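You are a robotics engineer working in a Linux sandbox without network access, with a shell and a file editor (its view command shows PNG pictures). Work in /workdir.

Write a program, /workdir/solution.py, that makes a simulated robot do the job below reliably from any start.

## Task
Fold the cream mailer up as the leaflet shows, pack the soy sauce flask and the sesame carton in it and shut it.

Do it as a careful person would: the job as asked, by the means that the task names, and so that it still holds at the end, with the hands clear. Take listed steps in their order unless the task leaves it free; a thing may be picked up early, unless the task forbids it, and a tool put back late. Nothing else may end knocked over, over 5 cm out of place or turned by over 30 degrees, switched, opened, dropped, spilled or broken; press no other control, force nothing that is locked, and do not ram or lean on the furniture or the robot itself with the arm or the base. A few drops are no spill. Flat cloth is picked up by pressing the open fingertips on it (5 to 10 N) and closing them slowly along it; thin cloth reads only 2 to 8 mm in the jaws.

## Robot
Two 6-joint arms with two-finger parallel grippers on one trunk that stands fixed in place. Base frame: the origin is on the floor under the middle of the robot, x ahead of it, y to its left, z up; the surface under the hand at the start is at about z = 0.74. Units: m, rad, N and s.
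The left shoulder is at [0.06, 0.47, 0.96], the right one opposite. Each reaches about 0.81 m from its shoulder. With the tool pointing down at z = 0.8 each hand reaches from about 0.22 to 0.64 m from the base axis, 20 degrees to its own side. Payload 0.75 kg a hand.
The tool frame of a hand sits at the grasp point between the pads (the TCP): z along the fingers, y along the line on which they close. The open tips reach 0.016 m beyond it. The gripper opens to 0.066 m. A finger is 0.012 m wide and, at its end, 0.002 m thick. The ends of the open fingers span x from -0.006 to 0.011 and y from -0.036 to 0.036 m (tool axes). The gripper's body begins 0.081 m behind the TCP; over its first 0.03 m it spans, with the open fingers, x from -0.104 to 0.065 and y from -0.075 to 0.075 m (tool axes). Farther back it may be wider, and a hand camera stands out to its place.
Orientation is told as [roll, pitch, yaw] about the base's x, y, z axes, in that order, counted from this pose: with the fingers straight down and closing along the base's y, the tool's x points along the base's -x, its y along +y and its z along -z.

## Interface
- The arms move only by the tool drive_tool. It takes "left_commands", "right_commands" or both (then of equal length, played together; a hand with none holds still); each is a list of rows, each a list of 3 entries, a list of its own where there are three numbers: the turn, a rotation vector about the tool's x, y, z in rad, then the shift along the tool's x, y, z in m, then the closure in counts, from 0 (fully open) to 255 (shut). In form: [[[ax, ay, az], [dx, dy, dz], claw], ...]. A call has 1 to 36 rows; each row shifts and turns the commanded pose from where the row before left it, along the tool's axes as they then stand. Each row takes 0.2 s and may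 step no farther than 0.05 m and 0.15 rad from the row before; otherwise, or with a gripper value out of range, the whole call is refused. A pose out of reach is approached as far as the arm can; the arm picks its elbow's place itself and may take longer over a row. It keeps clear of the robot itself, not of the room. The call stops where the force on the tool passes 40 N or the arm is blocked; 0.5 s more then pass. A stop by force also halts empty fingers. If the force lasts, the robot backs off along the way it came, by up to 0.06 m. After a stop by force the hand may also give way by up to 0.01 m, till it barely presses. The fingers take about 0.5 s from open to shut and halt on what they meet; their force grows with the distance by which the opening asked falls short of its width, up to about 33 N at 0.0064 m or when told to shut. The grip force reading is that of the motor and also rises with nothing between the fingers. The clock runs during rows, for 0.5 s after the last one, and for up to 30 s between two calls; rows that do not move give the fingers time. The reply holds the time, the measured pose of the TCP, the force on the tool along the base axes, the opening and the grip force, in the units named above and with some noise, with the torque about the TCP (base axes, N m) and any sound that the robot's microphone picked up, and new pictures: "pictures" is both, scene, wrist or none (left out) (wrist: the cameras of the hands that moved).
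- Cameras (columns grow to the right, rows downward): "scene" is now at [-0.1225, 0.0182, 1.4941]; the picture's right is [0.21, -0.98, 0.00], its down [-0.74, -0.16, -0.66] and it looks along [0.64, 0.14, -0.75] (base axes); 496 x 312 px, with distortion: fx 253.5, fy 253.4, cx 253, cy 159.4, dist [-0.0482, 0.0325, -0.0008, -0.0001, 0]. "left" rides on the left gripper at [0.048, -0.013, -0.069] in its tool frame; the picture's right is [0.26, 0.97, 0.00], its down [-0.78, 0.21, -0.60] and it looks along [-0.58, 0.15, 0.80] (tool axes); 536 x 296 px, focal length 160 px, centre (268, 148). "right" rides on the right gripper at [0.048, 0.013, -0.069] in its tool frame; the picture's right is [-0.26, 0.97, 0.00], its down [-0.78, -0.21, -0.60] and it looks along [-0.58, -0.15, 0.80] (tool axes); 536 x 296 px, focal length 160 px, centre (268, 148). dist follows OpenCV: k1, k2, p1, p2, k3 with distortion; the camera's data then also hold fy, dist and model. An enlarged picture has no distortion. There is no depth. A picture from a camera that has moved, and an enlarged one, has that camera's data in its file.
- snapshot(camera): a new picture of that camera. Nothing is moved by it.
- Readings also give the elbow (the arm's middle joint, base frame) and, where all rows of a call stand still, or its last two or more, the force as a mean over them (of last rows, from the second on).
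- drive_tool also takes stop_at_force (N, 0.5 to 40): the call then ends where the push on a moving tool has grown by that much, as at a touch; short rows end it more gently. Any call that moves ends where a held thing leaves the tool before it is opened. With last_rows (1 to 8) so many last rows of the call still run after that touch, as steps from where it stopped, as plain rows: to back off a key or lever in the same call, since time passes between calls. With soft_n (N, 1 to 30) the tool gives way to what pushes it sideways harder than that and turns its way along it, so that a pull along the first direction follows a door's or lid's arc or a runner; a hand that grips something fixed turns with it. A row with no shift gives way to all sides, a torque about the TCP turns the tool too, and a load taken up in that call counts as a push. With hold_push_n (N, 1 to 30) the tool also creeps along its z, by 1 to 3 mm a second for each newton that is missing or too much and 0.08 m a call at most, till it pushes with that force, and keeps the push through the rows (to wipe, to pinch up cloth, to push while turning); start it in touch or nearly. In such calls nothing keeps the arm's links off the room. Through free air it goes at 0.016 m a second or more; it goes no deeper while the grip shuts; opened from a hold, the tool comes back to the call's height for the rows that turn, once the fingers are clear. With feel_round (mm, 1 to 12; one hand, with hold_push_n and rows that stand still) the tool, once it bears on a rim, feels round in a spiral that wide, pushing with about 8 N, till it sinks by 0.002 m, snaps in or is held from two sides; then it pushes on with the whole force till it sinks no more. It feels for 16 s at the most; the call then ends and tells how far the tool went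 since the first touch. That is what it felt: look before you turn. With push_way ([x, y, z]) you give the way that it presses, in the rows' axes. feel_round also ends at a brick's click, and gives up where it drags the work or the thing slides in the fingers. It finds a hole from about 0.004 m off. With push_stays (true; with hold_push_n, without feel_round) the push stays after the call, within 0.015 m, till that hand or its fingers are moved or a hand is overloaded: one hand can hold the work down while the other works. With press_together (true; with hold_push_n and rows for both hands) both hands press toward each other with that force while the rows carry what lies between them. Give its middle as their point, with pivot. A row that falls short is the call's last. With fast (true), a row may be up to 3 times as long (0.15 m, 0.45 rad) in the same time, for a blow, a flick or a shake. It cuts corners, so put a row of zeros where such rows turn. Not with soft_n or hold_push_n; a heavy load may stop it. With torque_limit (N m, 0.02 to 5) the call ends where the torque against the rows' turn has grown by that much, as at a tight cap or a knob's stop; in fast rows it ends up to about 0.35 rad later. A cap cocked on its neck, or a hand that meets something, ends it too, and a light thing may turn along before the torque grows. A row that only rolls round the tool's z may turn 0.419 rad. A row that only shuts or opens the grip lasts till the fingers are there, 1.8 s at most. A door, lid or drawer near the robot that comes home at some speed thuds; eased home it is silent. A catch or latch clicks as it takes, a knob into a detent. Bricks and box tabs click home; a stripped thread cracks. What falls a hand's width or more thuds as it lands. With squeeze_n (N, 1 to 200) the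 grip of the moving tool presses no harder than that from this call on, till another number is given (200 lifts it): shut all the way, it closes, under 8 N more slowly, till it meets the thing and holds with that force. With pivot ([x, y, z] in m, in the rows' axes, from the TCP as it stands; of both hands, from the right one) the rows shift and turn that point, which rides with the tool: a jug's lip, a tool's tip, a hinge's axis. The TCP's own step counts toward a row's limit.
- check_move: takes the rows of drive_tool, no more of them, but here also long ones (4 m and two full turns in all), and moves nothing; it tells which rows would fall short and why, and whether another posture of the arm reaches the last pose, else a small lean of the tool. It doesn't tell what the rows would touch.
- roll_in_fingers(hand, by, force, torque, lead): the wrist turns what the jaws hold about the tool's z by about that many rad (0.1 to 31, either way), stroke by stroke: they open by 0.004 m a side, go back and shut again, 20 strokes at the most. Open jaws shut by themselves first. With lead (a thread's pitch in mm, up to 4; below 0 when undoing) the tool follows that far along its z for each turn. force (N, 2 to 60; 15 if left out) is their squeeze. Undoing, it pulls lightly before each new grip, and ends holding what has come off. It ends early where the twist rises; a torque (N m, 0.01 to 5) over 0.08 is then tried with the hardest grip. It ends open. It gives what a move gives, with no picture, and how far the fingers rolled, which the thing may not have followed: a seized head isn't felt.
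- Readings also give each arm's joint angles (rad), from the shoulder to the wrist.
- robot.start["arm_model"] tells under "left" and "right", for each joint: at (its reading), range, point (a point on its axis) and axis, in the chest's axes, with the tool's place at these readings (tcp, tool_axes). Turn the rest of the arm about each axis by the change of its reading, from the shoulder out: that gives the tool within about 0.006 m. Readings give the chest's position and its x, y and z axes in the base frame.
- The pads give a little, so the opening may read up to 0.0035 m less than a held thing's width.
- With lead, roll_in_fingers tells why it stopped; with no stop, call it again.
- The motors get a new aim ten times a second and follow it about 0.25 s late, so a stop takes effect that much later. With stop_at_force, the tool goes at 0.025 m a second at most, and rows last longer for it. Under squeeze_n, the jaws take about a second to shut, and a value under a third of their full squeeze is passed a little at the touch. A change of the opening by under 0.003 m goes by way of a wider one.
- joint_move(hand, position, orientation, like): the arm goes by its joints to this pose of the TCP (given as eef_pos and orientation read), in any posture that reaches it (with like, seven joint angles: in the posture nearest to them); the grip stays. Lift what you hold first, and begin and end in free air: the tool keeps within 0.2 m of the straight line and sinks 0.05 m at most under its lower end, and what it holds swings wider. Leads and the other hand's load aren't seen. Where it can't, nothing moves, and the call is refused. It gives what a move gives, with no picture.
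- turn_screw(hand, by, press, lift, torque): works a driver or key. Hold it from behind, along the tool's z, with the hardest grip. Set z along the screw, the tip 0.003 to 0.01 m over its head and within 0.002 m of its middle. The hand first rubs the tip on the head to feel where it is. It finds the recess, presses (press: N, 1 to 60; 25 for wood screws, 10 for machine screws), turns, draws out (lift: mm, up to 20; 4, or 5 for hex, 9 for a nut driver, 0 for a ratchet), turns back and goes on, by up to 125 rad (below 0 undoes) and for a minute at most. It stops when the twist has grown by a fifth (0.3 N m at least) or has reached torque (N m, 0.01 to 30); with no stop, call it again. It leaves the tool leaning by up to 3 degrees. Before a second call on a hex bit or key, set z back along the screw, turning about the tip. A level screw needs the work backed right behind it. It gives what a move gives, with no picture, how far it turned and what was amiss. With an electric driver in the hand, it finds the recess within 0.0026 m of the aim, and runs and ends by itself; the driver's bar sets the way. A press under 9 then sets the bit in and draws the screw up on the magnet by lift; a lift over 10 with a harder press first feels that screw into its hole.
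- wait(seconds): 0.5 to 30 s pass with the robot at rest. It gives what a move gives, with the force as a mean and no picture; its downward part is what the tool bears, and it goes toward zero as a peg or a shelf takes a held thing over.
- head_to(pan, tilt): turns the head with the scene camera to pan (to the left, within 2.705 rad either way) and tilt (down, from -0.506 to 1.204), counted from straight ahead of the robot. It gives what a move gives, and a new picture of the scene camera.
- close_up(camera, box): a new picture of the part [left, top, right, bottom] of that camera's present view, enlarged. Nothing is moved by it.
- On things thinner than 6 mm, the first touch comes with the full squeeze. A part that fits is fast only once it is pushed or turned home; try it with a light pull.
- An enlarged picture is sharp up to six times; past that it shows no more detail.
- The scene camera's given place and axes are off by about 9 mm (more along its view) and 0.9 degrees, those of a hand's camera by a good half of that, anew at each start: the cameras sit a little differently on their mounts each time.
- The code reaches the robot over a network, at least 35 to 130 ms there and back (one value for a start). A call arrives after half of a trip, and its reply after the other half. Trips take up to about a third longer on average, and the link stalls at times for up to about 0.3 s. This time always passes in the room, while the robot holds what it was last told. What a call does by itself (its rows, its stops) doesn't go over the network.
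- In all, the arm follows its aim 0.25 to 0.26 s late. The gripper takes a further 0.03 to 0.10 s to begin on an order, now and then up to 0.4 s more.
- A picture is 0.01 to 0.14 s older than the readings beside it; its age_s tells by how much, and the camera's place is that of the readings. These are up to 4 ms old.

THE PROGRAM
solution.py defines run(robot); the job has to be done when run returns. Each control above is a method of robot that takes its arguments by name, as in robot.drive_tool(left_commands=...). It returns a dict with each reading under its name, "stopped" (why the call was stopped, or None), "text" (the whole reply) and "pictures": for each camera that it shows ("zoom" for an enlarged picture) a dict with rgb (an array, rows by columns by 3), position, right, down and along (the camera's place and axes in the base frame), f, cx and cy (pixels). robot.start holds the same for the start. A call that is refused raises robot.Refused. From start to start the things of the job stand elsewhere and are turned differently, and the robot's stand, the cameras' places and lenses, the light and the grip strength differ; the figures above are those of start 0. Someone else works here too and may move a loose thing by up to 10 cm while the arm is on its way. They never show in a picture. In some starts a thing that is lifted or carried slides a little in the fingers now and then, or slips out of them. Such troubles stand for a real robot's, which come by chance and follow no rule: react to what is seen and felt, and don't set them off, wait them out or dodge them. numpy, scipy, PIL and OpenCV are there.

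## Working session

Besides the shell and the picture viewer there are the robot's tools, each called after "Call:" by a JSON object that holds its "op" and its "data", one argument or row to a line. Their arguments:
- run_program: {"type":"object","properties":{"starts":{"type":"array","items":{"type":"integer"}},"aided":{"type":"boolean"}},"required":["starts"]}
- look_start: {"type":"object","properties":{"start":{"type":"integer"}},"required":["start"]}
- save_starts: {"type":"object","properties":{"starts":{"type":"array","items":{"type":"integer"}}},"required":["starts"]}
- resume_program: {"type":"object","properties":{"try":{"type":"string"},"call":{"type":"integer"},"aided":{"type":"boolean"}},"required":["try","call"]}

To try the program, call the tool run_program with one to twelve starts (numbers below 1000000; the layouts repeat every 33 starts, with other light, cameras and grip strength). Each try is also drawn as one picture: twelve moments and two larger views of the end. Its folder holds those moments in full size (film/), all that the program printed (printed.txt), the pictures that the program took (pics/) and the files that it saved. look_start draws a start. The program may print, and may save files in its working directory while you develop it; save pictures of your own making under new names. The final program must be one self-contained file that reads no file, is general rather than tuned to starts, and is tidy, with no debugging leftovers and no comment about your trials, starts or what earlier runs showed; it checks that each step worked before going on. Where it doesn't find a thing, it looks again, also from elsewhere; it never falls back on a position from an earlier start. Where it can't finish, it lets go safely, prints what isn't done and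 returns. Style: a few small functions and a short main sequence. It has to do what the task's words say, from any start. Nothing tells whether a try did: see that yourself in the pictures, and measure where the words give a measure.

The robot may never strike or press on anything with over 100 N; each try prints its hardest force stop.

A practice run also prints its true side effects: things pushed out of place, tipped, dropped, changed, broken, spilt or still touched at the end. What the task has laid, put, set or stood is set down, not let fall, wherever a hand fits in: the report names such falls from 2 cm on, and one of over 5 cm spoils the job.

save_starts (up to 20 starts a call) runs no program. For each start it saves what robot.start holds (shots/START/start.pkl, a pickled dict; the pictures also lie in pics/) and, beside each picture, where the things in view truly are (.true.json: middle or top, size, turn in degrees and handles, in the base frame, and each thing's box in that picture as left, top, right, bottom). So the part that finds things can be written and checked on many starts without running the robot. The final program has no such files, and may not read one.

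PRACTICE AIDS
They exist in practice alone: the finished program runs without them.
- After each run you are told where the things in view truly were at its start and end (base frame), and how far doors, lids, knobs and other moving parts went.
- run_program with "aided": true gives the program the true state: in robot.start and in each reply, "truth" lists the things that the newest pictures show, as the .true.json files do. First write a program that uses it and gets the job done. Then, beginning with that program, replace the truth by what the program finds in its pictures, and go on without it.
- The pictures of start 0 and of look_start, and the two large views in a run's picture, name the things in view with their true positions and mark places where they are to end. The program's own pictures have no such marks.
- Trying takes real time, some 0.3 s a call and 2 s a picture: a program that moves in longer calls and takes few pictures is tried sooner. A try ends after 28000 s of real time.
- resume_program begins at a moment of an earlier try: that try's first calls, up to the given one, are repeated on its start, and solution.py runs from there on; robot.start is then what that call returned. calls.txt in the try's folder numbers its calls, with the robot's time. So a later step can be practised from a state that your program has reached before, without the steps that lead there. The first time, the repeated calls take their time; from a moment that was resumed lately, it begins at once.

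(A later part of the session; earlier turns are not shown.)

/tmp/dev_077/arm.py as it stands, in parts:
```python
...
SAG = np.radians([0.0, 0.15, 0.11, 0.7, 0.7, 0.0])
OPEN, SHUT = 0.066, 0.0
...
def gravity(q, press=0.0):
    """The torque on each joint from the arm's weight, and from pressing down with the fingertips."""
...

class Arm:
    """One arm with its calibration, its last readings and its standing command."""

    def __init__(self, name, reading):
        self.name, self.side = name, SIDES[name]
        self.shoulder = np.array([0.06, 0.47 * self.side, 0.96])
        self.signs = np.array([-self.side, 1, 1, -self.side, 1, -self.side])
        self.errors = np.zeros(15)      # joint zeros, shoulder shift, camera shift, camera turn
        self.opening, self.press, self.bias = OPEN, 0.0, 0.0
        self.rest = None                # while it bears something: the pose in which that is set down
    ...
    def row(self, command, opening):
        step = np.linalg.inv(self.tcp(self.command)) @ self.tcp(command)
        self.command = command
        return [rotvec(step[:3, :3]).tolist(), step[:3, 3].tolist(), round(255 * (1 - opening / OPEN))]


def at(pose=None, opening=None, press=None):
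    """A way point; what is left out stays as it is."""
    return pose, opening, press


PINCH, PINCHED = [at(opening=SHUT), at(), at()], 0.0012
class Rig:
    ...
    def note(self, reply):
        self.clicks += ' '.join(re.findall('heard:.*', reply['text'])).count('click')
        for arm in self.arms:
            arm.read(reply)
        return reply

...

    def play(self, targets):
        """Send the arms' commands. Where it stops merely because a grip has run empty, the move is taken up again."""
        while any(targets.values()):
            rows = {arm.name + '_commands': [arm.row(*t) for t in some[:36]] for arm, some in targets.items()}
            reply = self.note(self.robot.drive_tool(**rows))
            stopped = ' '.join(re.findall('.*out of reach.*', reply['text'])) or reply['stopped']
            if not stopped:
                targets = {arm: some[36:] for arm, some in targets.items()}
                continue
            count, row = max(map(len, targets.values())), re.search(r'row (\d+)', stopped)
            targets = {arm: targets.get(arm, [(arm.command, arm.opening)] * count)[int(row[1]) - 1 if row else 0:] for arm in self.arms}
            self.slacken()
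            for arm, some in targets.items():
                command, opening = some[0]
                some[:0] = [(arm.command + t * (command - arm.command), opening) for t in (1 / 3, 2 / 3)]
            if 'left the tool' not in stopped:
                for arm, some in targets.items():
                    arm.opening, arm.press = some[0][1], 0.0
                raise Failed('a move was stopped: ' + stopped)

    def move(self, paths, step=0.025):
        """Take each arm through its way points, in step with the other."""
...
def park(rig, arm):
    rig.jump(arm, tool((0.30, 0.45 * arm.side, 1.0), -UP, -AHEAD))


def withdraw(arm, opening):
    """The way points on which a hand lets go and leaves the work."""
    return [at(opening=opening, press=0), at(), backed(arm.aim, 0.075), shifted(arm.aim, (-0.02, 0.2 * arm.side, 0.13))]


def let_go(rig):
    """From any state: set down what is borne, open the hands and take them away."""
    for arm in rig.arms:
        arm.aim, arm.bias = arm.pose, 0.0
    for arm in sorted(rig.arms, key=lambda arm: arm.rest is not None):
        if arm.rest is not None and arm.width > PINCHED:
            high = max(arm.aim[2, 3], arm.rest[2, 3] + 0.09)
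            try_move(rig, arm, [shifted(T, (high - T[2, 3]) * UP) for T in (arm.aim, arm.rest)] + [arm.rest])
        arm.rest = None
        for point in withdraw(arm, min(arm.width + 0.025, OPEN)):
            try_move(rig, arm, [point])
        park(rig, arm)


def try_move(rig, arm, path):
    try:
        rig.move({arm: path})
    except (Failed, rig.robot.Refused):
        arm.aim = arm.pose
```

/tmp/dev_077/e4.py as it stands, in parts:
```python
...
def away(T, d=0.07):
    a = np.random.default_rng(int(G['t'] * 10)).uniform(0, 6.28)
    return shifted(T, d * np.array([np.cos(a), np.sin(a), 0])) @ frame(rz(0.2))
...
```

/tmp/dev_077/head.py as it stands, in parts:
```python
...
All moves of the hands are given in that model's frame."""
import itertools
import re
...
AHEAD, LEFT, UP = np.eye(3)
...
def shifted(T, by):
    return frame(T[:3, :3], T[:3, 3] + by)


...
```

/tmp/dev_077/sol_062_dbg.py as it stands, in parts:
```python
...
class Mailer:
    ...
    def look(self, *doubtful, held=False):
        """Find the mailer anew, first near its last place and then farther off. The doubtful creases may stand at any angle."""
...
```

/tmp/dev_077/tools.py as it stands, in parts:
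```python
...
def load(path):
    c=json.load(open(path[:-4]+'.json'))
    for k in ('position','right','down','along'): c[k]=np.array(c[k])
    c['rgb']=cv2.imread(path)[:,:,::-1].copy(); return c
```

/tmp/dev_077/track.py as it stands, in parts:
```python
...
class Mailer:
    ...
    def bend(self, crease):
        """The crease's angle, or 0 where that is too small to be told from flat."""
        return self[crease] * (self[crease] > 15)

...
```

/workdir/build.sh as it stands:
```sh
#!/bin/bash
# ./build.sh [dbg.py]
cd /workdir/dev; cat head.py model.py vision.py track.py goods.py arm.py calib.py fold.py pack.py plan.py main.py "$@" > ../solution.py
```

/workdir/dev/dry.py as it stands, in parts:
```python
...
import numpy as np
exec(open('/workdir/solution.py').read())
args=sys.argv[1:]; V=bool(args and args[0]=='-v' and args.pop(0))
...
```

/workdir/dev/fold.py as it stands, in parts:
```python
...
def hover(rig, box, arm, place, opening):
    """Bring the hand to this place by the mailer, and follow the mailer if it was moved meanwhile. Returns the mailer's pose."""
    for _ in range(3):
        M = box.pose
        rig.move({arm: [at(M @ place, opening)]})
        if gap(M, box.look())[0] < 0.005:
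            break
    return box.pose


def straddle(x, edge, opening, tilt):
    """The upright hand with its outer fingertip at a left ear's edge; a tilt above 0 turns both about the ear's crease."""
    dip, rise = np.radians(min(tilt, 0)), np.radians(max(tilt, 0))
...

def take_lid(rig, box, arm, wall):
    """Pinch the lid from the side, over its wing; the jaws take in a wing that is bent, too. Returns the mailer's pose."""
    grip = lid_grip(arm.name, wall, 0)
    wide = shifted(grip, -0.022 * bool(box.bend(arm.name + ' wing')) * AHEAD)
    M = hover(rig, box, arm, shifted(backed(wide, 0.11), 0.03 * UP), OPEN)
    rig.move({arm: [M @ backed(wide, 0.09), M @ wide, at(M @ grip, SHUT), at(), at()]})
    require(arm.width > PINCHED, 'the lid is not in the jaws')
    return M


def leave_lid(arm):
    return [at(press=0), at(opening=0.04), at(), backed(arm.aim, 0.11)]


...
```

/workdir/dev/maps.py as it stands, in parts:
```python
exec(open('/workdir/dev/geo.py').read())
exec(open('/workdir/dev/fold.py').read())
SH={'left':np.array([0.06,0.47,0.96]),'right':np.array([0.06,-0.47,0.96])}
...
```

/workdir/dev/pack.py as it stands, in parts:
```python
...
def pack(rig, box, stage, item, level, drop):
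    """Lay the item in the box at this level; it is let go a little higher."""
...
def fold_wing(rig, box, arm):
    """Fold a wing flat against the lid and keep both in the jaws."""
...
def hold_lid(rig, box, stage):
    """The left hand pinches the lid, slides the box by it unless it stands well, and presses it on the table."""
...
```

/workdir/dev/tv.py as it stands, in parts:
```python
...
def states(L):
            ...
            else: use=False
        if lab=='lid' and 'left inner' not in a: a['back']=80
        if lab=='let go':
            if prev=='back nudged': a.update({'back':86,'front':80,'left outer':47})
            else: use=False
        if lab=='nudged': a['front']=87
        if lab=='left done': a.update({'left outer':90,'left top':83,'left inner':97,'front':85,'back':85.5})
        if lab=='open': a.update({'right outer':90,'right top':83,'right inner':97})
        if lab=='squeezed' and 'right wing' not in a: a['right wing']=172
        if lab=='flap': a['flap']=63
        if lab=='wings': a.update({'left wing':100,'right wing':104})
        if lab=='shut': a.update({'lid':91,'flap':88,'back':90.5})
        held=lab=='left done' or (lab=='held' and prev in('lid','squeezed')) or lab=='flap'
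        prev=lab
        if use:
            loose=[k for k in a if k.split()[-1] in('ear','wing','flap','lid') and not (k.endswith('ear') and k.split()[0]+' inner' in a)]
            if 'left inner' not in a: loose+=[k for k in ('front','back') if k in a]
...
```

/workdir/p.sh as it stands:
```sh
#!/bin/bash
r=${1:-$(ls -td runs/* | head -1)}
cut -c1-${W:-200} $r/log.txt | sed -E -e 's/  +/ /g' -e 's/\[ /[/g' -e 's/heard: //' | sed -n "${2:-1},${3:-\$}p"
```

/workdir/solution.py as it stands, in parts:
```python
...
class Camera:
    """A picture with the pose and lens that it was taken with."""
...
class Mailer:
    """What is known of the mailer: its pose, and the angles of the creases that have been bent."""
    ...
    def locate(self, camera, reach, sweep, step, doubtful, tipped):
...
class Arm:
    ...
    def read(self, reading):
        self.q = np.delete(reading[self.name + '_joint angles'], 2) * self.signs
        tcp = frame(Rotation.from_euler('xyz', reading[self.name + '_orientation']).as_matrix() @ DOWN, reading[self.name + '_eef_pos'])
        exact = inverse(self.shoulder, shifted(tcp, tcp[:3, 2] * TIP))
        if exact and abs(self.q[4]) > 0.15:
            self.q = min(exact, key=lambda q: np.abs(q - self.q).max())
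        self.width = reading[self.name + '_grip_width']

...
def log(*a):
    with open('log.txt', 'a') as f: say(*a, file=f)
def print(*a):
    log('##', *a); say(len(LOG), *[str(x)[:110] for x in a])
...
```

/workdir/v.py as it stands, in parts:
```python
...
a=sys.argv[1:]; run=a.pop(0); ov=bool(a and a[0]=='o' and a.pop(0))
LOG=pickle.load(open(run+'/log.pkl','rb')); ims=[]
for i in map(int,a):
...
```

Call:
{"op": "run_program", "data": {
  "starts": [504,7,13,18],
  "aided": true
}}

```text
start 504: the program ran to its end; ended at 891 s after 536 calls; force stops 0; side effects: none; picture: runs/079_start504/film.png
truly, at the start (base frame, m): cream mailer middle [0.471, 0.287, 0.741], turned -64.0 degrees; soy sauce flask middle [0.619, -0.222, 0.759], turned -172.0 degrees; cream mailer inside top [0.474, 0.289, 0.743], turned -64.0 degrees; sesame carton middle [0.533, -0.233, 0.758], turned -179.0 degrees; cream mailer front wall middle [0.388, 0.248, 0.741], turned to 0.0 degrees (shut 90.0, open 0.0); cream mailer left front ear middle [0.336, 0.357, 0.741], turned to -0.0 degrees (shut 90.0, open 0.0); cream mailer left outer wall middle [0.414, 0.406, 0.741], turned to -0.0 degrees (shut 90.0, open 0.0); cream mailer right front ear middle [0.441, 0.139, 0.741], turned to -0.0 degrees (shut 90.0, open 0.0); cream mailer left wall top middle [0.398, 0.44, 0.741], turned to 0.0 degrees (shut 90.0, open 0.0); cream mailer left inner wall middle [0.382, 0.472, 0.741], turned to 0.0 degrees (shut 90.0, open 0.0); cream mailer back wall middle [0.554, 0.328, 0.741], turned to -0.0 degrees (shut 90.0, open 0.0); cream mailer right outer wall middle [0.528, 0.169, 0.741], turned to -0.0 degrees (shut 90.0, open 0.0); cream mailer left back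 ear middle [0.5, 0.436, 0.741], turned to 0.0 degrees (shut 90.0, open 0.0); cream mailer right wall top middle [0.544, 0.135, 0.741], turned to 0.0 degrees (shut 90.0, open 0.0); cream mailer right back ear middle [0.606, 0.218, 0.741], turned to 0.0 degrees (shut 90.0, open 0.0); cream mailer right inner wall middle [0.56, 0.103, 0.741], turned to 0.0 degrees (shut 90.0, open 0.0)
truly, at the end (base frame, m): cream mailer middle [0.379, 0.051, 0.741], turned -98.0 degrees; soy sauce flask middle [0.382, 0.054, 0.754], turned 179.0 degrees; cream mailer inside top [0.383, 0.05, 0.743], turned -98.0 degrees; sesame carton middle [0.383, 0.055, 0.775], turned 178.0 degrees; cream mailer left wall top middle [0.392, 0.145, 0.809], turned to 81.3 degrees (shut 90.0, open 0.0); cream mailer left lid wing middle [0.436, 0.127, 0.868], turned to 98.1 degrees (shut 90.0, open 0.0); cream mailer left outer wall middle [0.392, 0.148, 0.775], turned to 89.6 degrees (shut 90.0, open 0.0); cream mailer left inner wall middle [0.392, 0.141, 0.777], turned to 98.0 degrees (shut 90.0, open 0.0); cream mailer tuck flap middle [0.43, 0.044, 0.939], turned to 61.7 degrees (shut 90.0, open 0.0)
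truly, parts that move: cream mailer front wall turns from 90 (shut) to 0 (open) degrees: 0 at the start, 0 to 142.8 on the way, 84.1 at the end; cream mailer left front ear turns from 90 (shut) to 0 (open) degrees: -0 at the start, -13.4 to 155.7 on the way, 89.5 at the end; cream mailer left outer wall turns from 90 (shut) to 0 (open) degrees: -0 at the start, -0 to 90.3 on the way, 89.6 at the end; cream mailer right front ear turns from 90 (shut) to 0 (open) degrees: -0 at the start, -13.5 to 145.8 on the way, 89.5 at the end; cream mailer left wall top turns from 90 (shut) to 0 (open) degrees: 0 at the start, -0.2 to 88.7 on the way, 81.3 at the end; cream mailer left inner wall turns from 90 (shut) to 0 (open) degrees: 0 at the start, 0 to 109.4 on the way, 98 at the end; cream mailer back wall turns from 90 (shut) to 0 (open) degrees: -0 at the start, -0.2 to 144 on the way, 84.5 at the end; cream mailer right outer wall turns from 90 (shut) to 0 (open) degrees: -0 at the start, -0.1 to 90.5 on the way, 89.5 at the end
64 pack: the soy sauce flask slipped
96 fold_wings_and_flap: injected
110 fold_wings_and_flap: injected
116 fold_wings_and_flap: injected
120 fold_wings_and_flap: the lid is not in the jaws
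131 shut_lid: the left arm cannot reach [0.507 0.244 0.966]
138 shut_lid: the left arm cannot reach [0.508 0.236 0.966]
145 shut_lid: the left arm cannot reach [0.511 0.232 0.966]
152 shut_lid: the left arm cannot reach [0.51  0.228 0.966]
159 shut_lid: the left arm cannot reach [0.511 0.223 0.966]
160 Not done: shutting the mailer (the left arm cannot reach [0.511 0.223 0.966]).

start 7: the program ran to its end; ended at 739 s after 407 calls; force stops 0; side effects: none; picture: runs/079_start7/film.png
truly, at the start (base frame, m): cream mailer middle [0.321, 0.211, 0.741], turned -107.0 degrees; soy sauce flask middle [0.392, -0.279, 0.759], turned -145.0 degrees; cream mailer inside top [0.325, 0.21, 0.743], turned -107.0 degrees; sesame carton middle [0.32, -0.327, 0.758], turned -152.0 degrees; cream mailer right outer wall middle [0.281, 0.085, 0.741], turned to -0.0 degrees (shut 90.0, open 0.0); cream mailer back wall middle [0.409, 0.184, 0.741], turned to -0.0 degrees (shut 90.0, open 0.0); cream mailer front wall middle [0.233, 0.239, 0.741], turned to 0.0 degrees (shut 90.0, open 0.0); cream mailer right back ear middle [0.372, 0.068, 0.741], turned to 0.0 degrees (shut 90.0, open 0.0); cream mailer right inner wall middle [0.26, 0.016, 0.741], turned to 0.0 degrees (shut 90.0, open 0.0); cream mailer right wall top middle [0.27, 0.05, 0.741], turned to 0.0 degrees (shut 90.0, open 0.0); cream mailer right front ear middle [0.198, 0.123, 0.741], turned to -0.0 degrees (shut 90.0, open 0.0); cream mailer left outer wall middle [0.36, 0.337, 0.741], turned to -0.0 degrees (shut 90.0, open 0.0); cream mailer lid middle [0.496, 0.157, 0.741], turned to -0.0 degrees (shut 90.0, open 0.0); cream mailer left back ear middle [0.444, 0.3, 0.741], turned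 to 0.0 degrees (shut 90.0, open 0.0); cream mailer right lid wing middle [0.463, 0.05, 0.741], turned to 0.0 degrees (shut 90.0, open 0.0); cream mailer left front ear middle [0.27, 0.354, 0.741], turned to -0.0 degrees (shut 90.0, open 0.0)
truly, at the end (base frame, m): cream mailer middle [0.366, 0.07, 0.741], turned -61.0 degrees; soy sauce flask middle [0.37, 0.075, 0.754], turned 28.0 degrees; cream mailer inside top [0.369, 0.072, 0.743], turned -61.0 degrees; sesame carton middle [0.375, 0.077, 0.775], turned -151.0 degrees; yellow board middle [0.355, -0.3, 0.744], turned -148.0 degrees; cream mailer left wall top middle [0.32, 0.154, 0.809], turned to 81.8 degrees (shut 90.0, open 0.0); cream mailer left back ear middle [0.348, 0.169, 0.773], turned to 89.5 degrees (shut 90.0, open 0.0); cream mailer left outer wall middle [0.319, 0.157, 0.775], turned to 89.6 degrees (shut 90.0, open 0.0); cream mailer left inner wall middle [0.322, 0.15, 0.776], turned to 97.5 degrees (shut 90.0, open 0.0); cream mailer left lid wing middle [0.328, 0.142, 0.782], turned to 103.1 degrees (shut 90.0, open 0.0); cream mailer left front ear middle [0.289, 0.137, 0.776], turned to 89.5 degrees (shut 90.0, open 0.0); teal t-shirt middle [0.637, -0.335, 0.781]; cream mailer lid middle [0.366, 0.07, 0.806], turned to 91.2 degrees (shut 90.0, open 0.0)
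truly, parts that move: cream mailer right outer wall turns from 90 (shut) to 0 (open) degrees: -0 at the start, -0.1 to 90.4 on the way, 89.6 at the end; cream mailer back wall turns from 90 (shut) to 0 (open) degrees: -0 at the start, -0 to 146.9 on the way, 91.1 at the end; cream mailer front wall turns from 90 (shut) to 0 (open) degrees: 0 at the start, -0.2 to 146.2 on the way, 85 at the end; cream mailer right back ear turns from 90 (shut) to 0 (open) degrees: 0 at the start, -25.7 to 145.8 on the way, 89.5 at the end; cream mailer right inner wall turns from 90 (shut) to 0 (open) degrees: 0 at the start, -0.1 to 108.1 on the way, 87 at the end; cream mailer right wall top turns from 90 (shut) to 0 (open) degrees: 0 at the start, -0.5 to 95.7 on the way, 92.4 at the end; cream mailer right front ear turns from 90 (shut) to 0 (open) degrees: -0 at the start, -23 to 149.4 on the way, 89.5 at the end; cream mailer left outer wall turns from 90 (shut) to 0 (open) degrees: -0 at the start, -0 to 90.4 on the way, 89.6 at the end
80 fold_wings_and_flap: injected
94 fold_wings_and_flap: injected
99 fold_wings_and_flap: injected

start 13: the program ran to its end; ended at 774 s after 437 calls; force stops 0; side effects: none; picture: runs/079_start13/film.png
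truly, at the start (base frame, m): cream mailer middle [0.347, 0.24, 0.741], turned -115.0 degrees; soy sauce flask middle [0.36, -0.224, 0.759], turned -10.0 degrees; cream mailer inside top [0.35, 0.238, 0.743], turned -115.0 degrees; sesame carton middle [0.446, -0.241, 0.758], turned -17.0 degrees; yellow board middle [0.402, -0.236, 0.744], turned -13.0 degrees; cream mailer right outer wall middle [0.291, 0.12, 0.741], turned to -0.0 degrees (shut 90.0, open 0.0); cream mailer right wall top middle [0.276, 0.087, 0.741], turned to 0.0 degrees (shut 90.0, open 0.0); cream mailer right front ear middle [0.213, 0.168, 0.741], turned to -0.0 degrees (shut 90.0, open 0.0); cream mailer right inner wall middle [0.26, 0.054, 0.741], turned to 0.0 degrees (shut 90.0, open 0.0); cream mailer right back ear middle [0.378, 0.092, 0.741], turned to 0.0 degrees (shut 90.0, open 0.0); cream mailer right lid wing middle [0.466, 0.061, 0.741], turned to 0.0 degrees (shut 90.0, open 0.0); cream mailer front wall middle [0.263, 0.279, 0.741], turned to 0.0 degrees (shut 90.0, open 0.0); cream mailer back wall middle [0.431, 0.201, 0.741], turned to -0.0 degrees (shut 90.0, open 0.0); cream mailer lid middle [0.513, 0.163, 0.741], turned to -0.0 degrees (shut 90.0, open 0.0); cream mailer left front ear middle [0.315, 0.388, 0.741], turned to -0.0 degrees (shut 90.0, open 0.0); cream mailer left outer wall middle [0.402, 0.36, 0.741], turned to -0.0 degrees (shut 90.0, open 0.0)
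truly, at the end (base frame, m): cream mailer middle [0.349, 0.122, 0.741], turned -83.0 degrees; soy sauce flask middle [0.375, 0.12, 0.754], turned -167.0 degrees; sesame carton middle [0.378, 0.123, 0.775], turned 10.0 degrees; cream mailer left wall top middle [0.337, 0.216, 0.809], turned to 82.7 degrees (shut 90.0, open 0.0); cream mailer left outer wall middle [0.337, 0.22, 0.775], turned to 89.6 degrees (shut 90.0, open 0.0); cream mailer left front ear middle [0.302, 0.212, 0.776], turned to 89.5 degrees (shut 90.0, open 0.0); cream mailer left inner wall middle [0.338, 0.213, 0.776], turned to 96.7 degrees (shut 90.0, open 0.0); cream mailer left lid wing middle [0.34, 0.203, 0.782], turned to 103.1 degrees (shut 90.0, open 0.0); cream mailer left back ear middle [0.369, 0.22, 0.773], turned to 89.5 degrees (shut 90.0, open 0.0); yellow board middle [0.402, -0.236, 0.744], turned -13.0 degrees; cream mailer lid middle [0.35, 0.122, 0.806], turned to 91.2 degrees (shut 90.0, open 0.0); cream mailer front wall middle [0.288, 0.114, 0.775], turned to 85.6 degrees (shut 90.0, open 0.0); cream mailer tuck flap middle [0.293, 0.115, 0.774], turned to 88.4 degrees (shut 90.0, open 0.0); cream mailer back wall middle [0.407, 0.129, 0.775], turned to 91.1 degrees (shut 90.0, open 0.0)
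truly, parts that move: cream mailer right outer wall turns from 90 (shut) to 0 (open) degrees: -0 at the start, -0 to 90.4 on the way, 89.6 at the end; cream mailer right wall top turns from 90 (shut) to 0 (open) degrees: 0 at the start, -0.5 to 98.6 on the way, 93.8 at the end; cream mailer right front ear turns from 90 (shut) to 0 (open) degrees: -0 at the start, -23.9 to 152.9 on the way, 89.5 at the end; cream mailer right inner wall turns from 90 (shut) to 0 (open) degrees: 0 at the start, 0 to 98.4 on the way, 85.6 at the end; cream mailer right back ear turns from 90 (shut) to 0 (open) degrees: 0 at the start, -24.1 to 145.3 on the way, 89.5 at the end; cream mailer right lid wing turns from 90 (shut) to 0 (open) degrees: 0 at the start, -0.3 to 172 on the way, 103.2 at the end; cream mailer front wall turns from 90 (shut) to 0 (open) degrees: 0 at the start, 0 to 146.6 on the way, 85.6 at the end; cream mailer back wall turns from 90 (shut) to 0 (open) degrees: -0 at the start, -0 to 146.4 on the way, 91.1 at the end
80 fold_wings_and_flap: injected
94 fold_wings_and_flap: injected
101 fold_wings_and_flap: injected
106 fold_wings_and_flap: a move was stopped: stopped in row 1 (right hand): the arm was blocked; the commanded pos

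start 18: the program ran to its end; ended at 615 s after 343 calls; force stops 0; side effects: mailer lid is still touched; mailer right dust is still touched; picture: runs/079_start18/film.png
truly, at the start (base frame, m): cream mailer middle [0.337, 0.267, 0.741], turned -102.0 degrees; soy sauce flask middle [0.431, -0.107, 0.759], turned 165.0 degrees; cream mailer inside top [0.341, 0.266, 0.743], turned -102.0 degrees; sesame carton middle [0.347, -0.084, 0.758], turned 158.0 degrees; cream mailer right inner wall middle [0.293, 0.066, 0.741], turned to 0.0 degrees (shut 90.0, open 0.0); cream mailer right wall top middle [0.301, 0.102, 0.741], turned to 0.0 degrees (shut 90.0, open 0.0); yellow board middle [0.39, -0.093, 0.744], turned 162.0 degrees; cream mailer front wall middle [0.247, 0.286, 0.741], turned to 0.0 degrees (shut 90.0, open 0.0); cream mailer left outer wall middle [0.365, 0.396, 0.741], turned to -0.0 degrees (shut 90.0, open 0.0); cream mailer right outer wall middle [0.309, 0.138, 0.741], turned to -0.0 degrees (shut 90.0, open 0.0); cream mailer left front ear middle [0.273, 0.405, 0.741], turned to -0.0 degrees (shut 90.0, open 0.0); cream mailer back wall middle [0.427, 0.247, 0.741], turned to -0.0 degrees (shut 90.0, open 0.0); cream mailer left wall top middle [0.372, 0.432, 0.741], turned to 0.0 degrees (shut 90.0, open 0.0); cream mailer left back ear middle [0.451, 0.366, 0.741], turned to 0.0 degrees (shut 90.0, open 0.0); cream mailer right back ear middle [0.4, 0.129, 0.741], turned to 0.0 degrees (shut 90.0, open 0.0); cream mailer right front ear middle [0.222, 0.168, 0.741], turned to -0.0 degrees (shut 90.0, open 0.0)
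truly, at the end (base frame, m): cream mailer middle [0.34, 0.155, 0.741], turned -69.0 degrees; soy sauce flask middle [0.343, 0.159, 0.754], turned -158.0 degrees; cream mailer inside top [0.343, 0.157, 0.743], turned -69.0 degrees; sesame carton middle [0.348, 0.16, 0.775], turned -162.0 degrees; cream mailer right lid wing middle [0.421, 0.12, 0.866], turned to 172.0 degrees (shut 90.0, open 0.0); cream mailer lid middle [0.402, 0.179, 0.866], turned to 3.1 degrees (shut 90.0, open 0.0); cream mailer tuck flap middle [0.379, 0.17, 0.938], turned to 61.3 degrees (shut 90.0, open 0.0); cream mailer right wall top middle [0.374, 0.066, 0.809], turned to 84.6 degrees (shut 90.0, open 0.0); cream mailer right back ear middle [0.407, 0.079, 0.776], turned to 89.5 degrees (shut 90.0, open 0.0); cream mailer right inner wall middle [0.372, 0.07, 0.776], turned to 94.7 degrees (shut 90.0, open 0.0); cream mailer back wall middle [0.397, 0.177, 0.775], turned to 85.1 degrees (shut 90.0, open 0.0); cream mailer right outer wall middle [0.375, 0.063, 0.775], turned to 89.6 degrees (shut 90.0, open 0.0); cream mailer right front ear middle [0.34, 0.054, 0.776], turned to 89.5 degrees (shut 90.0, open 0.0); cream mailer left lid wing middle [0.349, 0.247, 0.867], turned to 101.2 degrees (shut 90.0, open 0.0); cream mailer front wall middle [0.282, 0.133, 0.775], turned to 84.6 degrees (shut 90.0, open 0.0); cream mailer left wall top middle [0.305, 0.244, 0.809], turned to 88.2 degrees (shut 90.0, open 0.0)
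truly, parts that move: cream mailer right inner wall turns from 90 (shut) to 0 (open) degrees: 0 at the start, 0 to 110.6 on the way, 94.7 at the end; cream mailer right wall top turns from 90 (shut) to 0 (open) degrees: 0 at the start, -0.5 to 95.5 on the way, 84.6 at the end; cream mailer front wall turns from 90 (shut) to 0 (open) degrees: 0 at the start, 0 to 145.1 on the way, 84.6 at the end; cream mailer left outer wall turns from 90 (shut) to 0 (open) degrees: -0 at the start, -0 to 90.4 on the way, 89.5 at the end; cream mailer right outer wall turns from 90 (shut) to 0 (open) degrees: -0 at the start, -0.1 to 90.5 on the way, 89.6 at the end; cream mailer left front ear turns from 90 (shut) to 0 (open) degrees: -0 at the start, -19.4 to 153.9 on the way, 89.5 at the end; cream mailer back wall turns from 90 (shut) to 0 (open) degrees: -0 at the start, -0.2 to 145.4 on the way, 85.1 at the end; cream mailer left wall top turns from 90 (shut) to 0 (open) degrees: 0 at the start, -0.2 to 97.4 on the way, 88.2 at the end
83 fold_wings_and_flap: injected
97 fold_wings_and_flap: injected
102 fold_wings_and_flap: injected
107 Not done: shutting the mailer (it found no way there; nothing moved).
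```

```bash
cd /workdir && W=150 ./p.sh runs/079_start18 | tail -16; echo; W=150 ./p.sh runs/079_start13 | grep -A14 "inject after left push"; echo; W=150 ./p.sh runs/079_start504 | grep -B7 -A14 "flask slipped"; tail -5 runs/079_start18/calls.txt | cut -c1-250
```

```text
96 crease:1410 538s d=-3,-2,2.0 t0 | L26,178,173 w34.6 R64,-51,126 w8.0 
@@ inject after crease left wing
## fold_wings_and_flap: injected
97 before let_go 538s d=-3,-2,2.0 t0 | L26,178,173 w34.6 R64,-51,126 w8.0 
98 LOOK fold_wings_and_flap:1443 553s d=0,-1,0.3 t0 li=-1 rw=104 | fit 0.91 lt?83 li?97 
99 LOOK take_lid:1081 558s d=0,-0,0.3 t0 | L41,174,180 w65.9 fit 0.88 lt?83 li?97 
100 LOOK hold_lid:1437 563s d=-2,-1,0.1 t5 lw=8 li=6 | L70,71,131 w2.0 fit 0.83 lt?83 li?97 lw?39 
101 LOOK fold_wings_and_flap:1447 583s d=-7,-1,0.0 t8 rw=172 li=10 lw=21 | L57,178,153 w39.9 R68,-53,138 w6.9 fit 0.72 lt?83 li?6 rw?102 lw?25 
@@ inject after left push
## fold_wings_and_flap: injected
102 before let_go 608s d=27,9,6.3 t0 li=3 lw=101 | L48,177,158 w51.1 R97,-36,140 w6.8 
103 FAILED let_go:812 614s d=28,9,6.1 t0 | R97,-36,140 w6.8 
104 FAILED let_go:812 614s d=28,9,6.1 t0 | R97,-36,140 w6.8 
105 FAILED let_go:812 614s d=28,9,6.1 t0 | R97,-36,140 w6.8 
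106 FAILED let_go:812 614s d=28,9,6.1 t0 | R97,-36,140 w6.8 
## Not done: shutting the mailer (it found no way there; nothing moved).

@@ inject after left push
## fold_wings_and_flap: injected
101 before let_go 605s d=26,2,6.8 t0 li=2 lw=101 | L47,176,158 w51.0 R98,-40,138 w7.1 
102 LOOK fold_wings_and_flap:1443 620s d=1,-1,-0.1 t0 | fit 0.71 fl?64 lw?40 
103 LOOK take_lid:1081 625s d=0,-1,0.1 t0 rw=104 | L39,173,182 w65.9 fit 0.72 lw?40 
104 LOOK hold_lid:1437 630s d=-2,-1,0.1 t4 lw=172 | L69,75,133 w3.3 fit 0.73 fl?64 lw?40 
 STOP row 1 (right ): the arm was blocked; the commanded pose is now the mea
105 FAILED fold_wing:1421 645s d=6,-3,4.9 t7 li=7 | L76,79,132 w3.5 R80,-84,141 w23.6 
## fold_wings_and_flap: a move was stopped: stopped in row 1 (right hand): the arm was blocked; the commanded pose is now the measured one
106 before let_go 645s d=6,-3,5.2 t7 | L76,79,132 w3.5 R80,-84,141 w23.6 
107 LOOK fold_wings_and_flap:1443 660s d=0,-1,0.3 t0 lw=104 li=-1 | fit 0.72 fl?64 lw?40 
108 LOOK take_lid:1081 666s d=1,-1,0.4 t0 | L43,173,180 w66.1 fit 0.74 fl?65 lw?40 
 place [0.38 0.097] 16.0 ease 0.20 clear 0.086 from 0.01
109 LOOK hold_lid:1437 674s d=2,-0,0.3 t1 lw=120 li=6 | L44,67,131 w55.5 fit 0.87 lw?39 
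110 LOOK fold_wings_and_flap:1447 698s d=3,-0,0.2 t0 rw=172 lw=104 | L38,168,152 w40.6 R68,-51,134 w7.8 fit 0.83 ri?97 rw?102 lw?39 

58 flask find 397s d=-2,-1,-0.2 t0 | 0.53 err -3,-0,0 z0.748 t0 
59 flask find 397s d=-2,-1,-0.2 t0 | 0.53 err -3,-0,0 z0.748 t0 
60 flask lies_at 404s d=-2,-1,0.1 t0 | 0.59 err -1,4,0 z0.748 t0 
 STOP row 4 (right ): the held thing left the tool; the commanded pose is no
61 LOOK put:1350 410s d=-2,-1,0.0 t0 | fit 0.93 
62 put:1350 414s d=-2,-1,-0.0 t0 | R-19,5,101 w0.0 
63 LOOK put:1351 414s d=-1,-1,0.1 t0 | R-19,5,101 w0.0 fit 0.93 
## pack: the soy sauce flask slipped
64 before let_go 414s d=-1,-1,0.1 t0 | R-19,5,101 w0.0 
65 LOOK bring_box:1297 430s d=-2,-1,0.1 t0 | fit 0.91 
66 LOOK packed:1361 430s d=-2,-1,0.1 t0 | fit 0.93 
67 flask find 432s d=-2,-1,0.1 t0 | 0.55 err -4,-1,1 z0.748 t0 
68 flask find 432s d=-2,-1,0.1 t0 | 0.56 err -4,-1,1 z0.748 t0 
69 flask lies_at 439s d=-2,-1,-0.2 t0 | 0.54 err -1,2,-0 z0.748 t0 
70 LOOK put:1350 443s d=-2,-1,-0.2 t0 | fit 0.92 
71 put:1350 448s d=-2,-1,-0.0 t0 | R-19,4,102 w51.1 
72 LOOK put:1351 448s d=-1,-1,-0.0 t0 | R-18,5,102 w51.1 fit 0.85 
73 put:1353 450s d=0,-1,0.7 t0 | R2,3,21 w50.8 
74 put:1355 452s d=1,-2,1.0 t0 | R4,4,23 w61.8 
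75 put:1356 455s d=0,-2,1.2 t0 | R-15,-146,101 w61.8 
76 LOOK packed:1361 455s d=-2,-1,0.2 t0 | R-20,-145,101 w61.8 fit 0.88 
77 LOOK bring_box:1297 455s d=-3,-1,0.2 t0 | R-20,-145,101 w61.8 fit 0.89 
338 614.3 s joint_move
339 614.4 s close_up
340 614.4 s close_up
341 614.5 s close_up
342 614.5 s close_up
```

```bash
cd /workdir && W=150 ./p.sh runs/079_start504 | grep -A28 "inject after left push"; W=150 ./p.sh runs/079_start7 | grep -A9 "inject after left push"
```

```text
@@ inject after left push
115 FAILED fold_wing:1759 659s d=-3,-0,0.7 t0 lw=93 | L47,178,162 w51.0 R66,-50,135 w7.1 
## fold_wings_and_flap: injected
116 before let_go 659s d=-3,-0,0.7 t0 | L47,178,162 w51.0 R66,-50,135 w7.1 
117 relocate 674s d=-2,1,1.0 t0 li=-1 | fit 0.67 
118 LOOK fold_wings_and_flap:1443 674s d=-1,-0,-0.1 t0 | fit 0.70 fl?66 li?-6 lw?40 
119 LOOK take_lid:1081 682s d=-0,-1,-0.3 t0 rw=104 | L40,172,181 w66.0 fit 0.73 fl?68 li?-6 lw?40 
## fold_wings_and_flap: the lid is not in the jaws
120 before let_go 686s d=10,-15,-10.1 t0 | L64,64,132 w0.2 
121 LOOK fold_wings_and_flap:1443 701s d=2,-1,0.2 t0 | fit 0.85 fl?66 lw?40 
122 LOOK take_lid:1081 706s d=1,-1,-0.0 t0 | L39,172,181 w63.9 fit 0.82 fl?66 li?-4 lw?41 
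 place [0.421 0.052] 15.0 ease 0.17 clear 0.012 from -0.25
123 LOOK hold_lid:1437 713s d=2,-1,-0.1 t2 lw=108 li=5 | L46,72,133 w58.4 fit 0.92 li?0 lw?41 
 STOP row 11 (left ): the held thing left the tool; the commanded pose is no
124 LOOK fold_wings_and_flap:1447 739s d=0,-1,-0.1 t0 rw=172 lw=88 | L32,160,149 w40.6 R69,-52,124 w7.0 fit 0.84 rw?102 lw?41 
125 LOOK shut_lid:1489 761s d=1,-1,-0.2 t0 rw=104 lw=99 | L50,183,153 w51.5 R55,-169,155 w50.8 fit 0.85 li?-3 
126 shut_lid:1490 764s d=0,-1,-0.1 t0 | L48,183,154 w51.5 R-34,-128,109 w29.9 
127 LOOK shut_lid:1490 764s d=1,-1,-0.1 t0 | L48,183,154 w51.5 R-34,-128,109 w29.9 fit 0.87 
128 shut_lid:1491 768s d=1,-1,-0.2 t0 rt=90 rfe=91 ri=90 | L48,183,154 w51.5 R-36,-86,70 w30.5 
129 LOOK shut_lid:1492 768s d=1,-1,-0.7 t0 | L48,183,154 w51.5 R-36,-87,70 w30.5 fit 0.69 li?-4 rt?83 ri?97 
130 FAILED tuck_flap:1480 768s d=1,-1,-0.7 t0 | L48,183,154 w51.5 R-36,-87,70 w30.5 
## shut_lid: the left arm cannot reach [0.507 0.244 0.966]
131 before let_go 768s d=1,-1,-0.5 t0 | L48,183,154 w51.5 R-36,-87,70 w30.5 
132 LOOK shut_lid:1489 785s d=1,-1,-0.3 t0 | fit 0.89 li?-4 
133 shut_lid:1490 791s d=1,-1,-0.1 t0 li=0 | R-33,-128,110 w30.6 
134 LOOK shut_lid:1490 791s d=1,-1,-0.0 t0 | R-33,-128,110 w30.6 fit 0.92 li?-4 rt?83 ri?97 
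135 shut_lid:1491 795s d=1,-1,-0.2 t0 | R-35,-87,70 w30.3 
136 LOOK shut_lid:1492 795s d=1,-1,-0.2 t0 | R-35,-87,70 w30.3 fit 0.76 li?-4 rt?83 ri?97 
137 FAILED tuck_flap:1480 795s d=1,-1,-0.2 t0 | R-35,-87,70 w30.3 
@@ inject after left push
## fold_wings_and_flap: injected
99 before let_go 610s d=-3,-31,9.6 t0 li=4 lw=101 | L48,177,159 w51.1 R66,-73,139 w6.4 
100 LOOK fold_wings_and_flap:1443 625s d=-11,-1,0.1 t0 | fit 0.64 fl?54 li?6 lw?40 
101 LOOK take_lid:1081 631s d=-11,-1,0.1 t0 rw=104 | L41,173,183 w65.9 fit 0.64 fl?54 f?92 li?6 lw?40 
 place [0.364 0.077] 22.0 ease 0.19 clear 0.108 from -0.03
102 LOOK hold_lid:1437 638s d=-7,-0,0.4 t0 lw=172 | L60,75,132 w3.3 fit 0.69 f?96 lw?40 
103 LOOK fold_wings_and_flap:1447 662s d=-1,-0,0.4 t1 rw=172 lw=103 | L69,184,152 w39.8 R63,-51,129 w8.2 fit 0.65 rw?102 lw?40 
104 LOOK shut_lid:1489 688s d=0,-1,-0.2 t0 rw=104 | L49,176,158 w51.8 R46,-179,158 w50.8 fit 0.66 li?-0 
105 shut_lid:1490 691s d=0,-1,-0.2 t0 | L48,177,158 w51.8 R-33,-128,109 w29.6 
```

```bash
cd /workdir && export OMP_NUM_THREADS=1 && ./build.sh && cat > /tmp/w.py <<'EOF'
import pickle,sys,numpy as np
exec(open('/workdir/solution.py').read())
def panel_name(n):
    return n[13:].replace('wall top', 'top').replace(' wall', '').replace('lid wing', 'wing').replace('tuck flap', 'flap')
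for r in sys.argv[1:]:
    L=pickle.load(open(r+'/log.pkl','rb')); now={}
    for i,e in enumerate(L):
        now.update({panel_name(t['name']):t['now'] for t in e['truth'] or [] if 'now' in t})
        if e['label'].startswith('LOOK fold_wings_and_flap:1443') or (e['label'].startswith('LOOK shut_lid:1489')):
            cam=Camera.__new__(Camera); cam.__dict__.update(e['cam'])
            box=Mailer(None,e['M']); box.angles=dict(e['angles']); box.locked={n for n in box.angles if n.split()[-1] in('outer','top','inner','ear','back')}
            for w in ('left wing','right wing'): box.angles[w]=0
            pose,a,share=box.locate(cam,0.021,0.13,0.003,('left wing','right wing'),False)
            print(r[-7:],i,'true %.0f %.0f'%(now.get('left wing',0),now.get('right wing',0)),'seen %.0f %.0f'%(a['left wing'],a['right wing']),'%.2f'%share)
EOF
python3 /tmp/w.py runs/079_start{7,13,18,504}
```

```text
_start7 73 true 0 0 seen 0 -0 0.90
_start7 81 true 0 41 seen 0 41 0.88
_start7 95 true 41 104 seen 41 110 0.83
_start7 100 true 101 172 seen 95 110 0.69
_start7 104 true 104 104 seen 90 115 0.76
start13 73 true 0 0 seen 0 0 0.91
start13 81 true 0 40 seen -0 41 0.90
start13 95 true 41 104 seen 41 116 0.92
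start13 102 true 101 172 seen 105 115 0.82
start13 107 true 104 103 seen 100 94 0.80
start13 111 true 104 104 seen -0 95 0.79
start18 76 true 0 0 seen -0 -0 0.94
start18 84 true 0 40 seen -0 40 0.92
start18 98 true 40 104 seen 39 115 0.88
tart504 89 true 1 1 seen 1 1 0.87
tart504 97 true 1 40 seen 1 40 0.88
tart504 111 true 40 172 seen 41 0 0.78
tart504 118 true 93 172 seen 0 0 0.66
tart504 121 true 93 103 seen 105 95 0.92
tart504 125 true 99 104 seen 61 90 0.82
tart504 132 true 98 104 seen 60 90 0.82
tart504 139 true 98 103 seen 55 90 0.81
tart504 146 true 98 103 seen 65 90 0.77
tart504 153 true 98 103 seen 55 90 0.69
```

```bash
cd /workdir && python3 - <<'EOF'
p='dev/fold.py'; s=open(p).read()
old=s[s.index('def take_lid'):s.index('def leave_lid')]
o=open('/tmp/dev_077/fold.py').read()
s=s.replace(old,o[o.index('def take_lid'):o.index('def leave_lid')]); open(p,'w').write(s)

p='dev/pack.py'; s=open(p).read()
old='''    box.look()
    hold_lid(rig, box, stage)
    fold_wing(rig, box, R)
    rig.move({L: leave_lid(L), R: [at(press=10), at(press=20)]})
'''
new='''    box.look()
    holding = not box.bend('left wing')
    if holding:
        hold_lid(rig, box, stage)
    fold_wing(rig, box, R)
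    rig.move({L: leave_lid(L) * holding, R: [at(press=10), at(press=20)]})
'''
assert old in s; s=s.replace(old,new); open(p,'w').write(s)

p='dev/arm.py'; s=open(p).read()
old=s[s.index('def let_go'):]
new='''def let_go(rig):
    """From any state: set down what is borne, open the hands and take them away."""
    for arm in rig.arms:
        arm.aim, arm.bias = arm.pose, 0.0
    for arm in sorted(rig.arms, key=lambda arm: arm.rest is not None):
        if arm.rest is not None and arm.width > PINCHED:
            high = max(arm.aim[2, 3], arm.rest[2, 3] + 0.09)
            try_move(rig, arm, [shifted(T, (high - T[2, 3]) * UP) for T in (arm.aim, arm.rest)] + [arm.rest])
        arm.rest = None
        *back, away = withdraw(arm, min(arm.width + 0.025, OPEN))
        if not try_move(rig, arm, back):
            rig.back_off(arm, min(arm.width + 0.025, OPEN))
        try_move(rig, arm, [away])
        with contextlib.suppress(Failed, rig.robot.Refused):
            park(rig, arm)


def try_move(rig, arm, path):
    try:
        rig.move({arm: path})
        return True
    except (Failed, rig.robot.Refused):
        arm.aim = arm.pose
        return False
'''
s=s.replace(old,new)
old='''    def play(self, targets):'''
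new='''    def back_off(self, arm, opening):
        """Open the jaws and draw the hand straight back, even from a pose at the end of the arm's reach."""
        rows = [[[0, 0, 0], [0, 0, -0.015 * (row > 1)], claw(opening)] for row in range(7)]
        self.note(self.robot.drive_tool(**{arm.name + '_commands': rows}))
        arm.command = arm.q - SAG * gravity(arm.q)
        arm.aim, arm.opening, arm.press = arm.pose, opening, 0.0

    def play(self, targets):'''
s=s.replace(old,new)
s=s.replace("round(255 * (1 - opening / OPEN))]","claw(opening)]")
s=s.replace('''class Arm:
''','''def claw(opening):
    return round(255 * (1 - opening / OPEN))


class Arm:
''')
open(p,'w').write(s)
p='dev/head.py'; s=open(p).read()
s=s.replace("import itertools","import contextlib\nimport itertools"); open(p,'w').write(s)
EOF
./build.sh && OMP_NUM_THREADS=1 python3 dev/dry.py 9 18 | sed 's/np.float64//g' | cut -c1-300; grep -n "withdraw" dev/{arm,fold,pack}.py
```

```text
== 9  477,182,-13 e0.20 c14  415,174,-13 e0.16 c11  408,65,13 e0.18 c9  457,304,30 e0.15 c9  grip tilt 11 e0.36  grip tilt 0 e0.56 least [((0.15), 'fold_ear'), ((0.15), 'raise_ear'), ((0.17), 'put')]  time 436
== 18  451,243,-16 e0.22 c16  377,259,-19 e0.13 c7  323,134,11 e0.18 c14  329,266,-4 e0.17 c9  grip tilt 0 e0.51  grip tilt -7 e0.45 least [((0.09), 'roll_right_side'), ((0.11), 'roll'), ((0.12), 'fold_right_ears')]  time 435
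dev/arm.py:278:def withdraw(arm, opening):
dev/arm.py:292:        *back, away = withdraw(arm, min(arm.width + 0.025, OPEN))
dev/fold.py:330:    rig.move({arm: withdraw(arm, 0.03)[:3]})
dev/fold.py:388:    rig.move({arm: withdraw(arm, 0.03) for arm in rig.arms})
dev/fold.py:400:        rig.move({rig.left: withdraw(rig.left, 0.03)})
```

```bash
cd /workdir && for r in runs/076_* runs/077_* runs/072_*; do grep -H -A1 -E "STOP.*(force|blocked)" $r/log.txt | cut -c6-170 | sed -E 's/log.txt.//; s/; the commanded.*//'; done | grep -v '^--' | head -50; grep -h "force on the tool\|passed" runs/076_*/printed.txt | head -3
```

```text
076_start470/  STOP row 6 (left ): the force on the tool passed its limit at 40 N (the rea
076_start470/10 FAILED raise_ear:932 129s  d=2,-3,0.7 t0 | L-93,121,3 w57.0  
076_start499/  STOP row 5 (left ): the force on the tool passed its limit at 40 N (the rea
076_start499/6 FAILED raise_ear:932 72s  d=0,-2,-0.7 t0 | L89,123,2 w52.9  

076_start499/  STOP row 6 (left ): the force on the tool passed its limit at 40 N (the rea
076_start499/14 FAILED raise_ear:932 153s  d=2,-1,1.1 t0 | L-92,122,2 w52.3  
076_start509/  STOP row 7 (left ): the force on the tool passed its limit at 40 N (the rea
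076_start509/13 FAILED raise_ear:933 152s  d=1,2,1.2 t0 | L-92,121,14 w45.8  
076_start514/  STOP row 6 (left ): the force on the tool passed its limit at 40 N (the rea
076_start514/6 FAILED raise_ear:932 72s  d=0,-2,-0.1 t0 | L86,121,3 w53.8  

076_start514/  STOP row 6 (left ): the force on the tool passed its limit at 40 N (the rea
076_start514/14 FAILED raise_ear:932 154s  d=1,-3,0.9 t0 | L-93,121,3 w49.6  
077_start330/  STOP row 4 (left ): the force on the tool passed its limit at 40 N (the rea
077_start330/13 FAILED raise_ear:932 139s  d=1,-1,0.8 t0 | L-92,121,6 w53.1  
077_start504/  STOP row 2 (right ): the force on the tool passed its limit at 40 N (the re
077_start504/36 FAILED latch:1190 302s  d=-4,2,0.5 t0 | L-22,97,11 w12.3 R-3,-191,6 w65.8  
072_start330/  STOP row 23 (left ): the force on the tool passed its limit at 40 N (the re
072_start330/16 FAILED take_ear:950 165s  d=-0,0,-0.0 t0 | L-94,143,24 w49.6  

072_start330/  STOP row 22 (left ): the arm was blocked
072_start330/68 FAILED raise_wall:997 552s  d=11,92,47.4 t1 lfe=87 f=67 b=36 lw=7 rbe=-2 | L-77,144,39 w15.6  
072_start331/  STOP row 7 (left ): the force on the tool passed its limit at 40 N (the rea
072_start331/13 FAILED raise_ear:927 136s  d=2,-6,1.0 t0 | L-89,121,3 w52.4  
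11 raise_wall: a move was stopped: stopped in row 6 (left hand): the force on the tool passed its limit at 40 N (
7 raise_wall: a move was stopped: stopped in row 5 (left hand): the force on the tool passed its limit at 40 N (
15 raise_wall: a move was stopped: stopped in row 6 (left hand): the force on the tool passed its limit at 40 N (
```

```bash
cd /workdir && cat > /tmp/f.py <<'EOF'
import pickle,sys,glob,numpy as np
for r in sys.argv[1:]:
    D=[d for d in pickle.load(open(r+'/data.pkl','rb')) if d[0]=='left']
    out=[]
    for i,d in enumerate(D):
        if d[5]==18 and D[i-1][5]==2:
            out.append(' '.join('%.0f/%.0f'%(np.hypot(*e[3][:2]),e[3][2]) for e in D[i-2:i+3])+' w%.1f'%(1000*D[i+1][7]))
    print(r[-7:],' | '.join(out))
EOF
python3 /tmp/f.py runs/076_*
```

```text
tart430 4/2 1/9 0/20 4/16 5/14 w52.3 | 6/-3 3/14 1/22 3/20 1/16 w51.8
tart435 4/1 2/10 2/22 3/17 1/17 w51.6 | 7/-3 2/2 3/18 4/16 2/16 w51.2
tart439 5/2 2/8 3/21 2/15 3/15 w51.2 | 6/-2 3/10 2/23 2/19 1/19 w51.5
tart445 5/1 2/14 4/21 2/14 4/16 w52.9 | 6/-2 2/12 4/20 1/17 4/18 w50.9
tart464 5/1 2/12 2/21 2/14 5/15 w51.2 | 7/-2 1/10 4/19 2/19 2/19 w52.9
tart470 5/2 0/8 4/16 2/14 5/15 w50.4 | 5/-2 2/10 0/21 3/-1 3/7 w57.0 | 5/1 3/16 1/23 2/21 2/18 w52.0
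tart475 1/1 2/10 1/24 4/21 4/16 w51.8 | 7/-3 3/13 0/22 2/22 1/19 w52.2
tart479 3/1 5/14 1/19 4/15 3/16 w52.2 | 5/-1 3/18 1/25 1/24 2/16 w53.0
tart499 4/0 3/16 2/24 1/4 0/7 w52.9 | 5/1 3/9 3/18 2/16 2/16 w51.6 | 6/-3 1/14 1/22 2/5 2/8 w52.3 | 4/2 4/12 3/21 3/16 2/16 w52.8
tart504 4/2 2/13 4/15 1/12 4/12 w51.6 | 7/-3 1/13 0/21 3/21 2/17 w53.9
tart509 6/1 1/10 2/19 2/14 3/16 w51.7 | 4/-2 2/8 5/20 4/19 3/12 w52.2 | 5/-2 2/10 3/20 2/14 4/0 w52.1 | 4/1 1/11 0/22 2/15 2/17 w52.2
tart514 5/1 4/13 1/25 1/5 1/8 w53.8 | 5/1 1/14 3/19 5/17 4/17 w52.4 | 5/-2 0/14 0/23 3/4 2/10 w49.6 | 4/0 3/16 2/23 2/17 2/16 w53.3
```

```bash
cd /workdir && ./build.sh dbg.py
```

```text
(no output)
```

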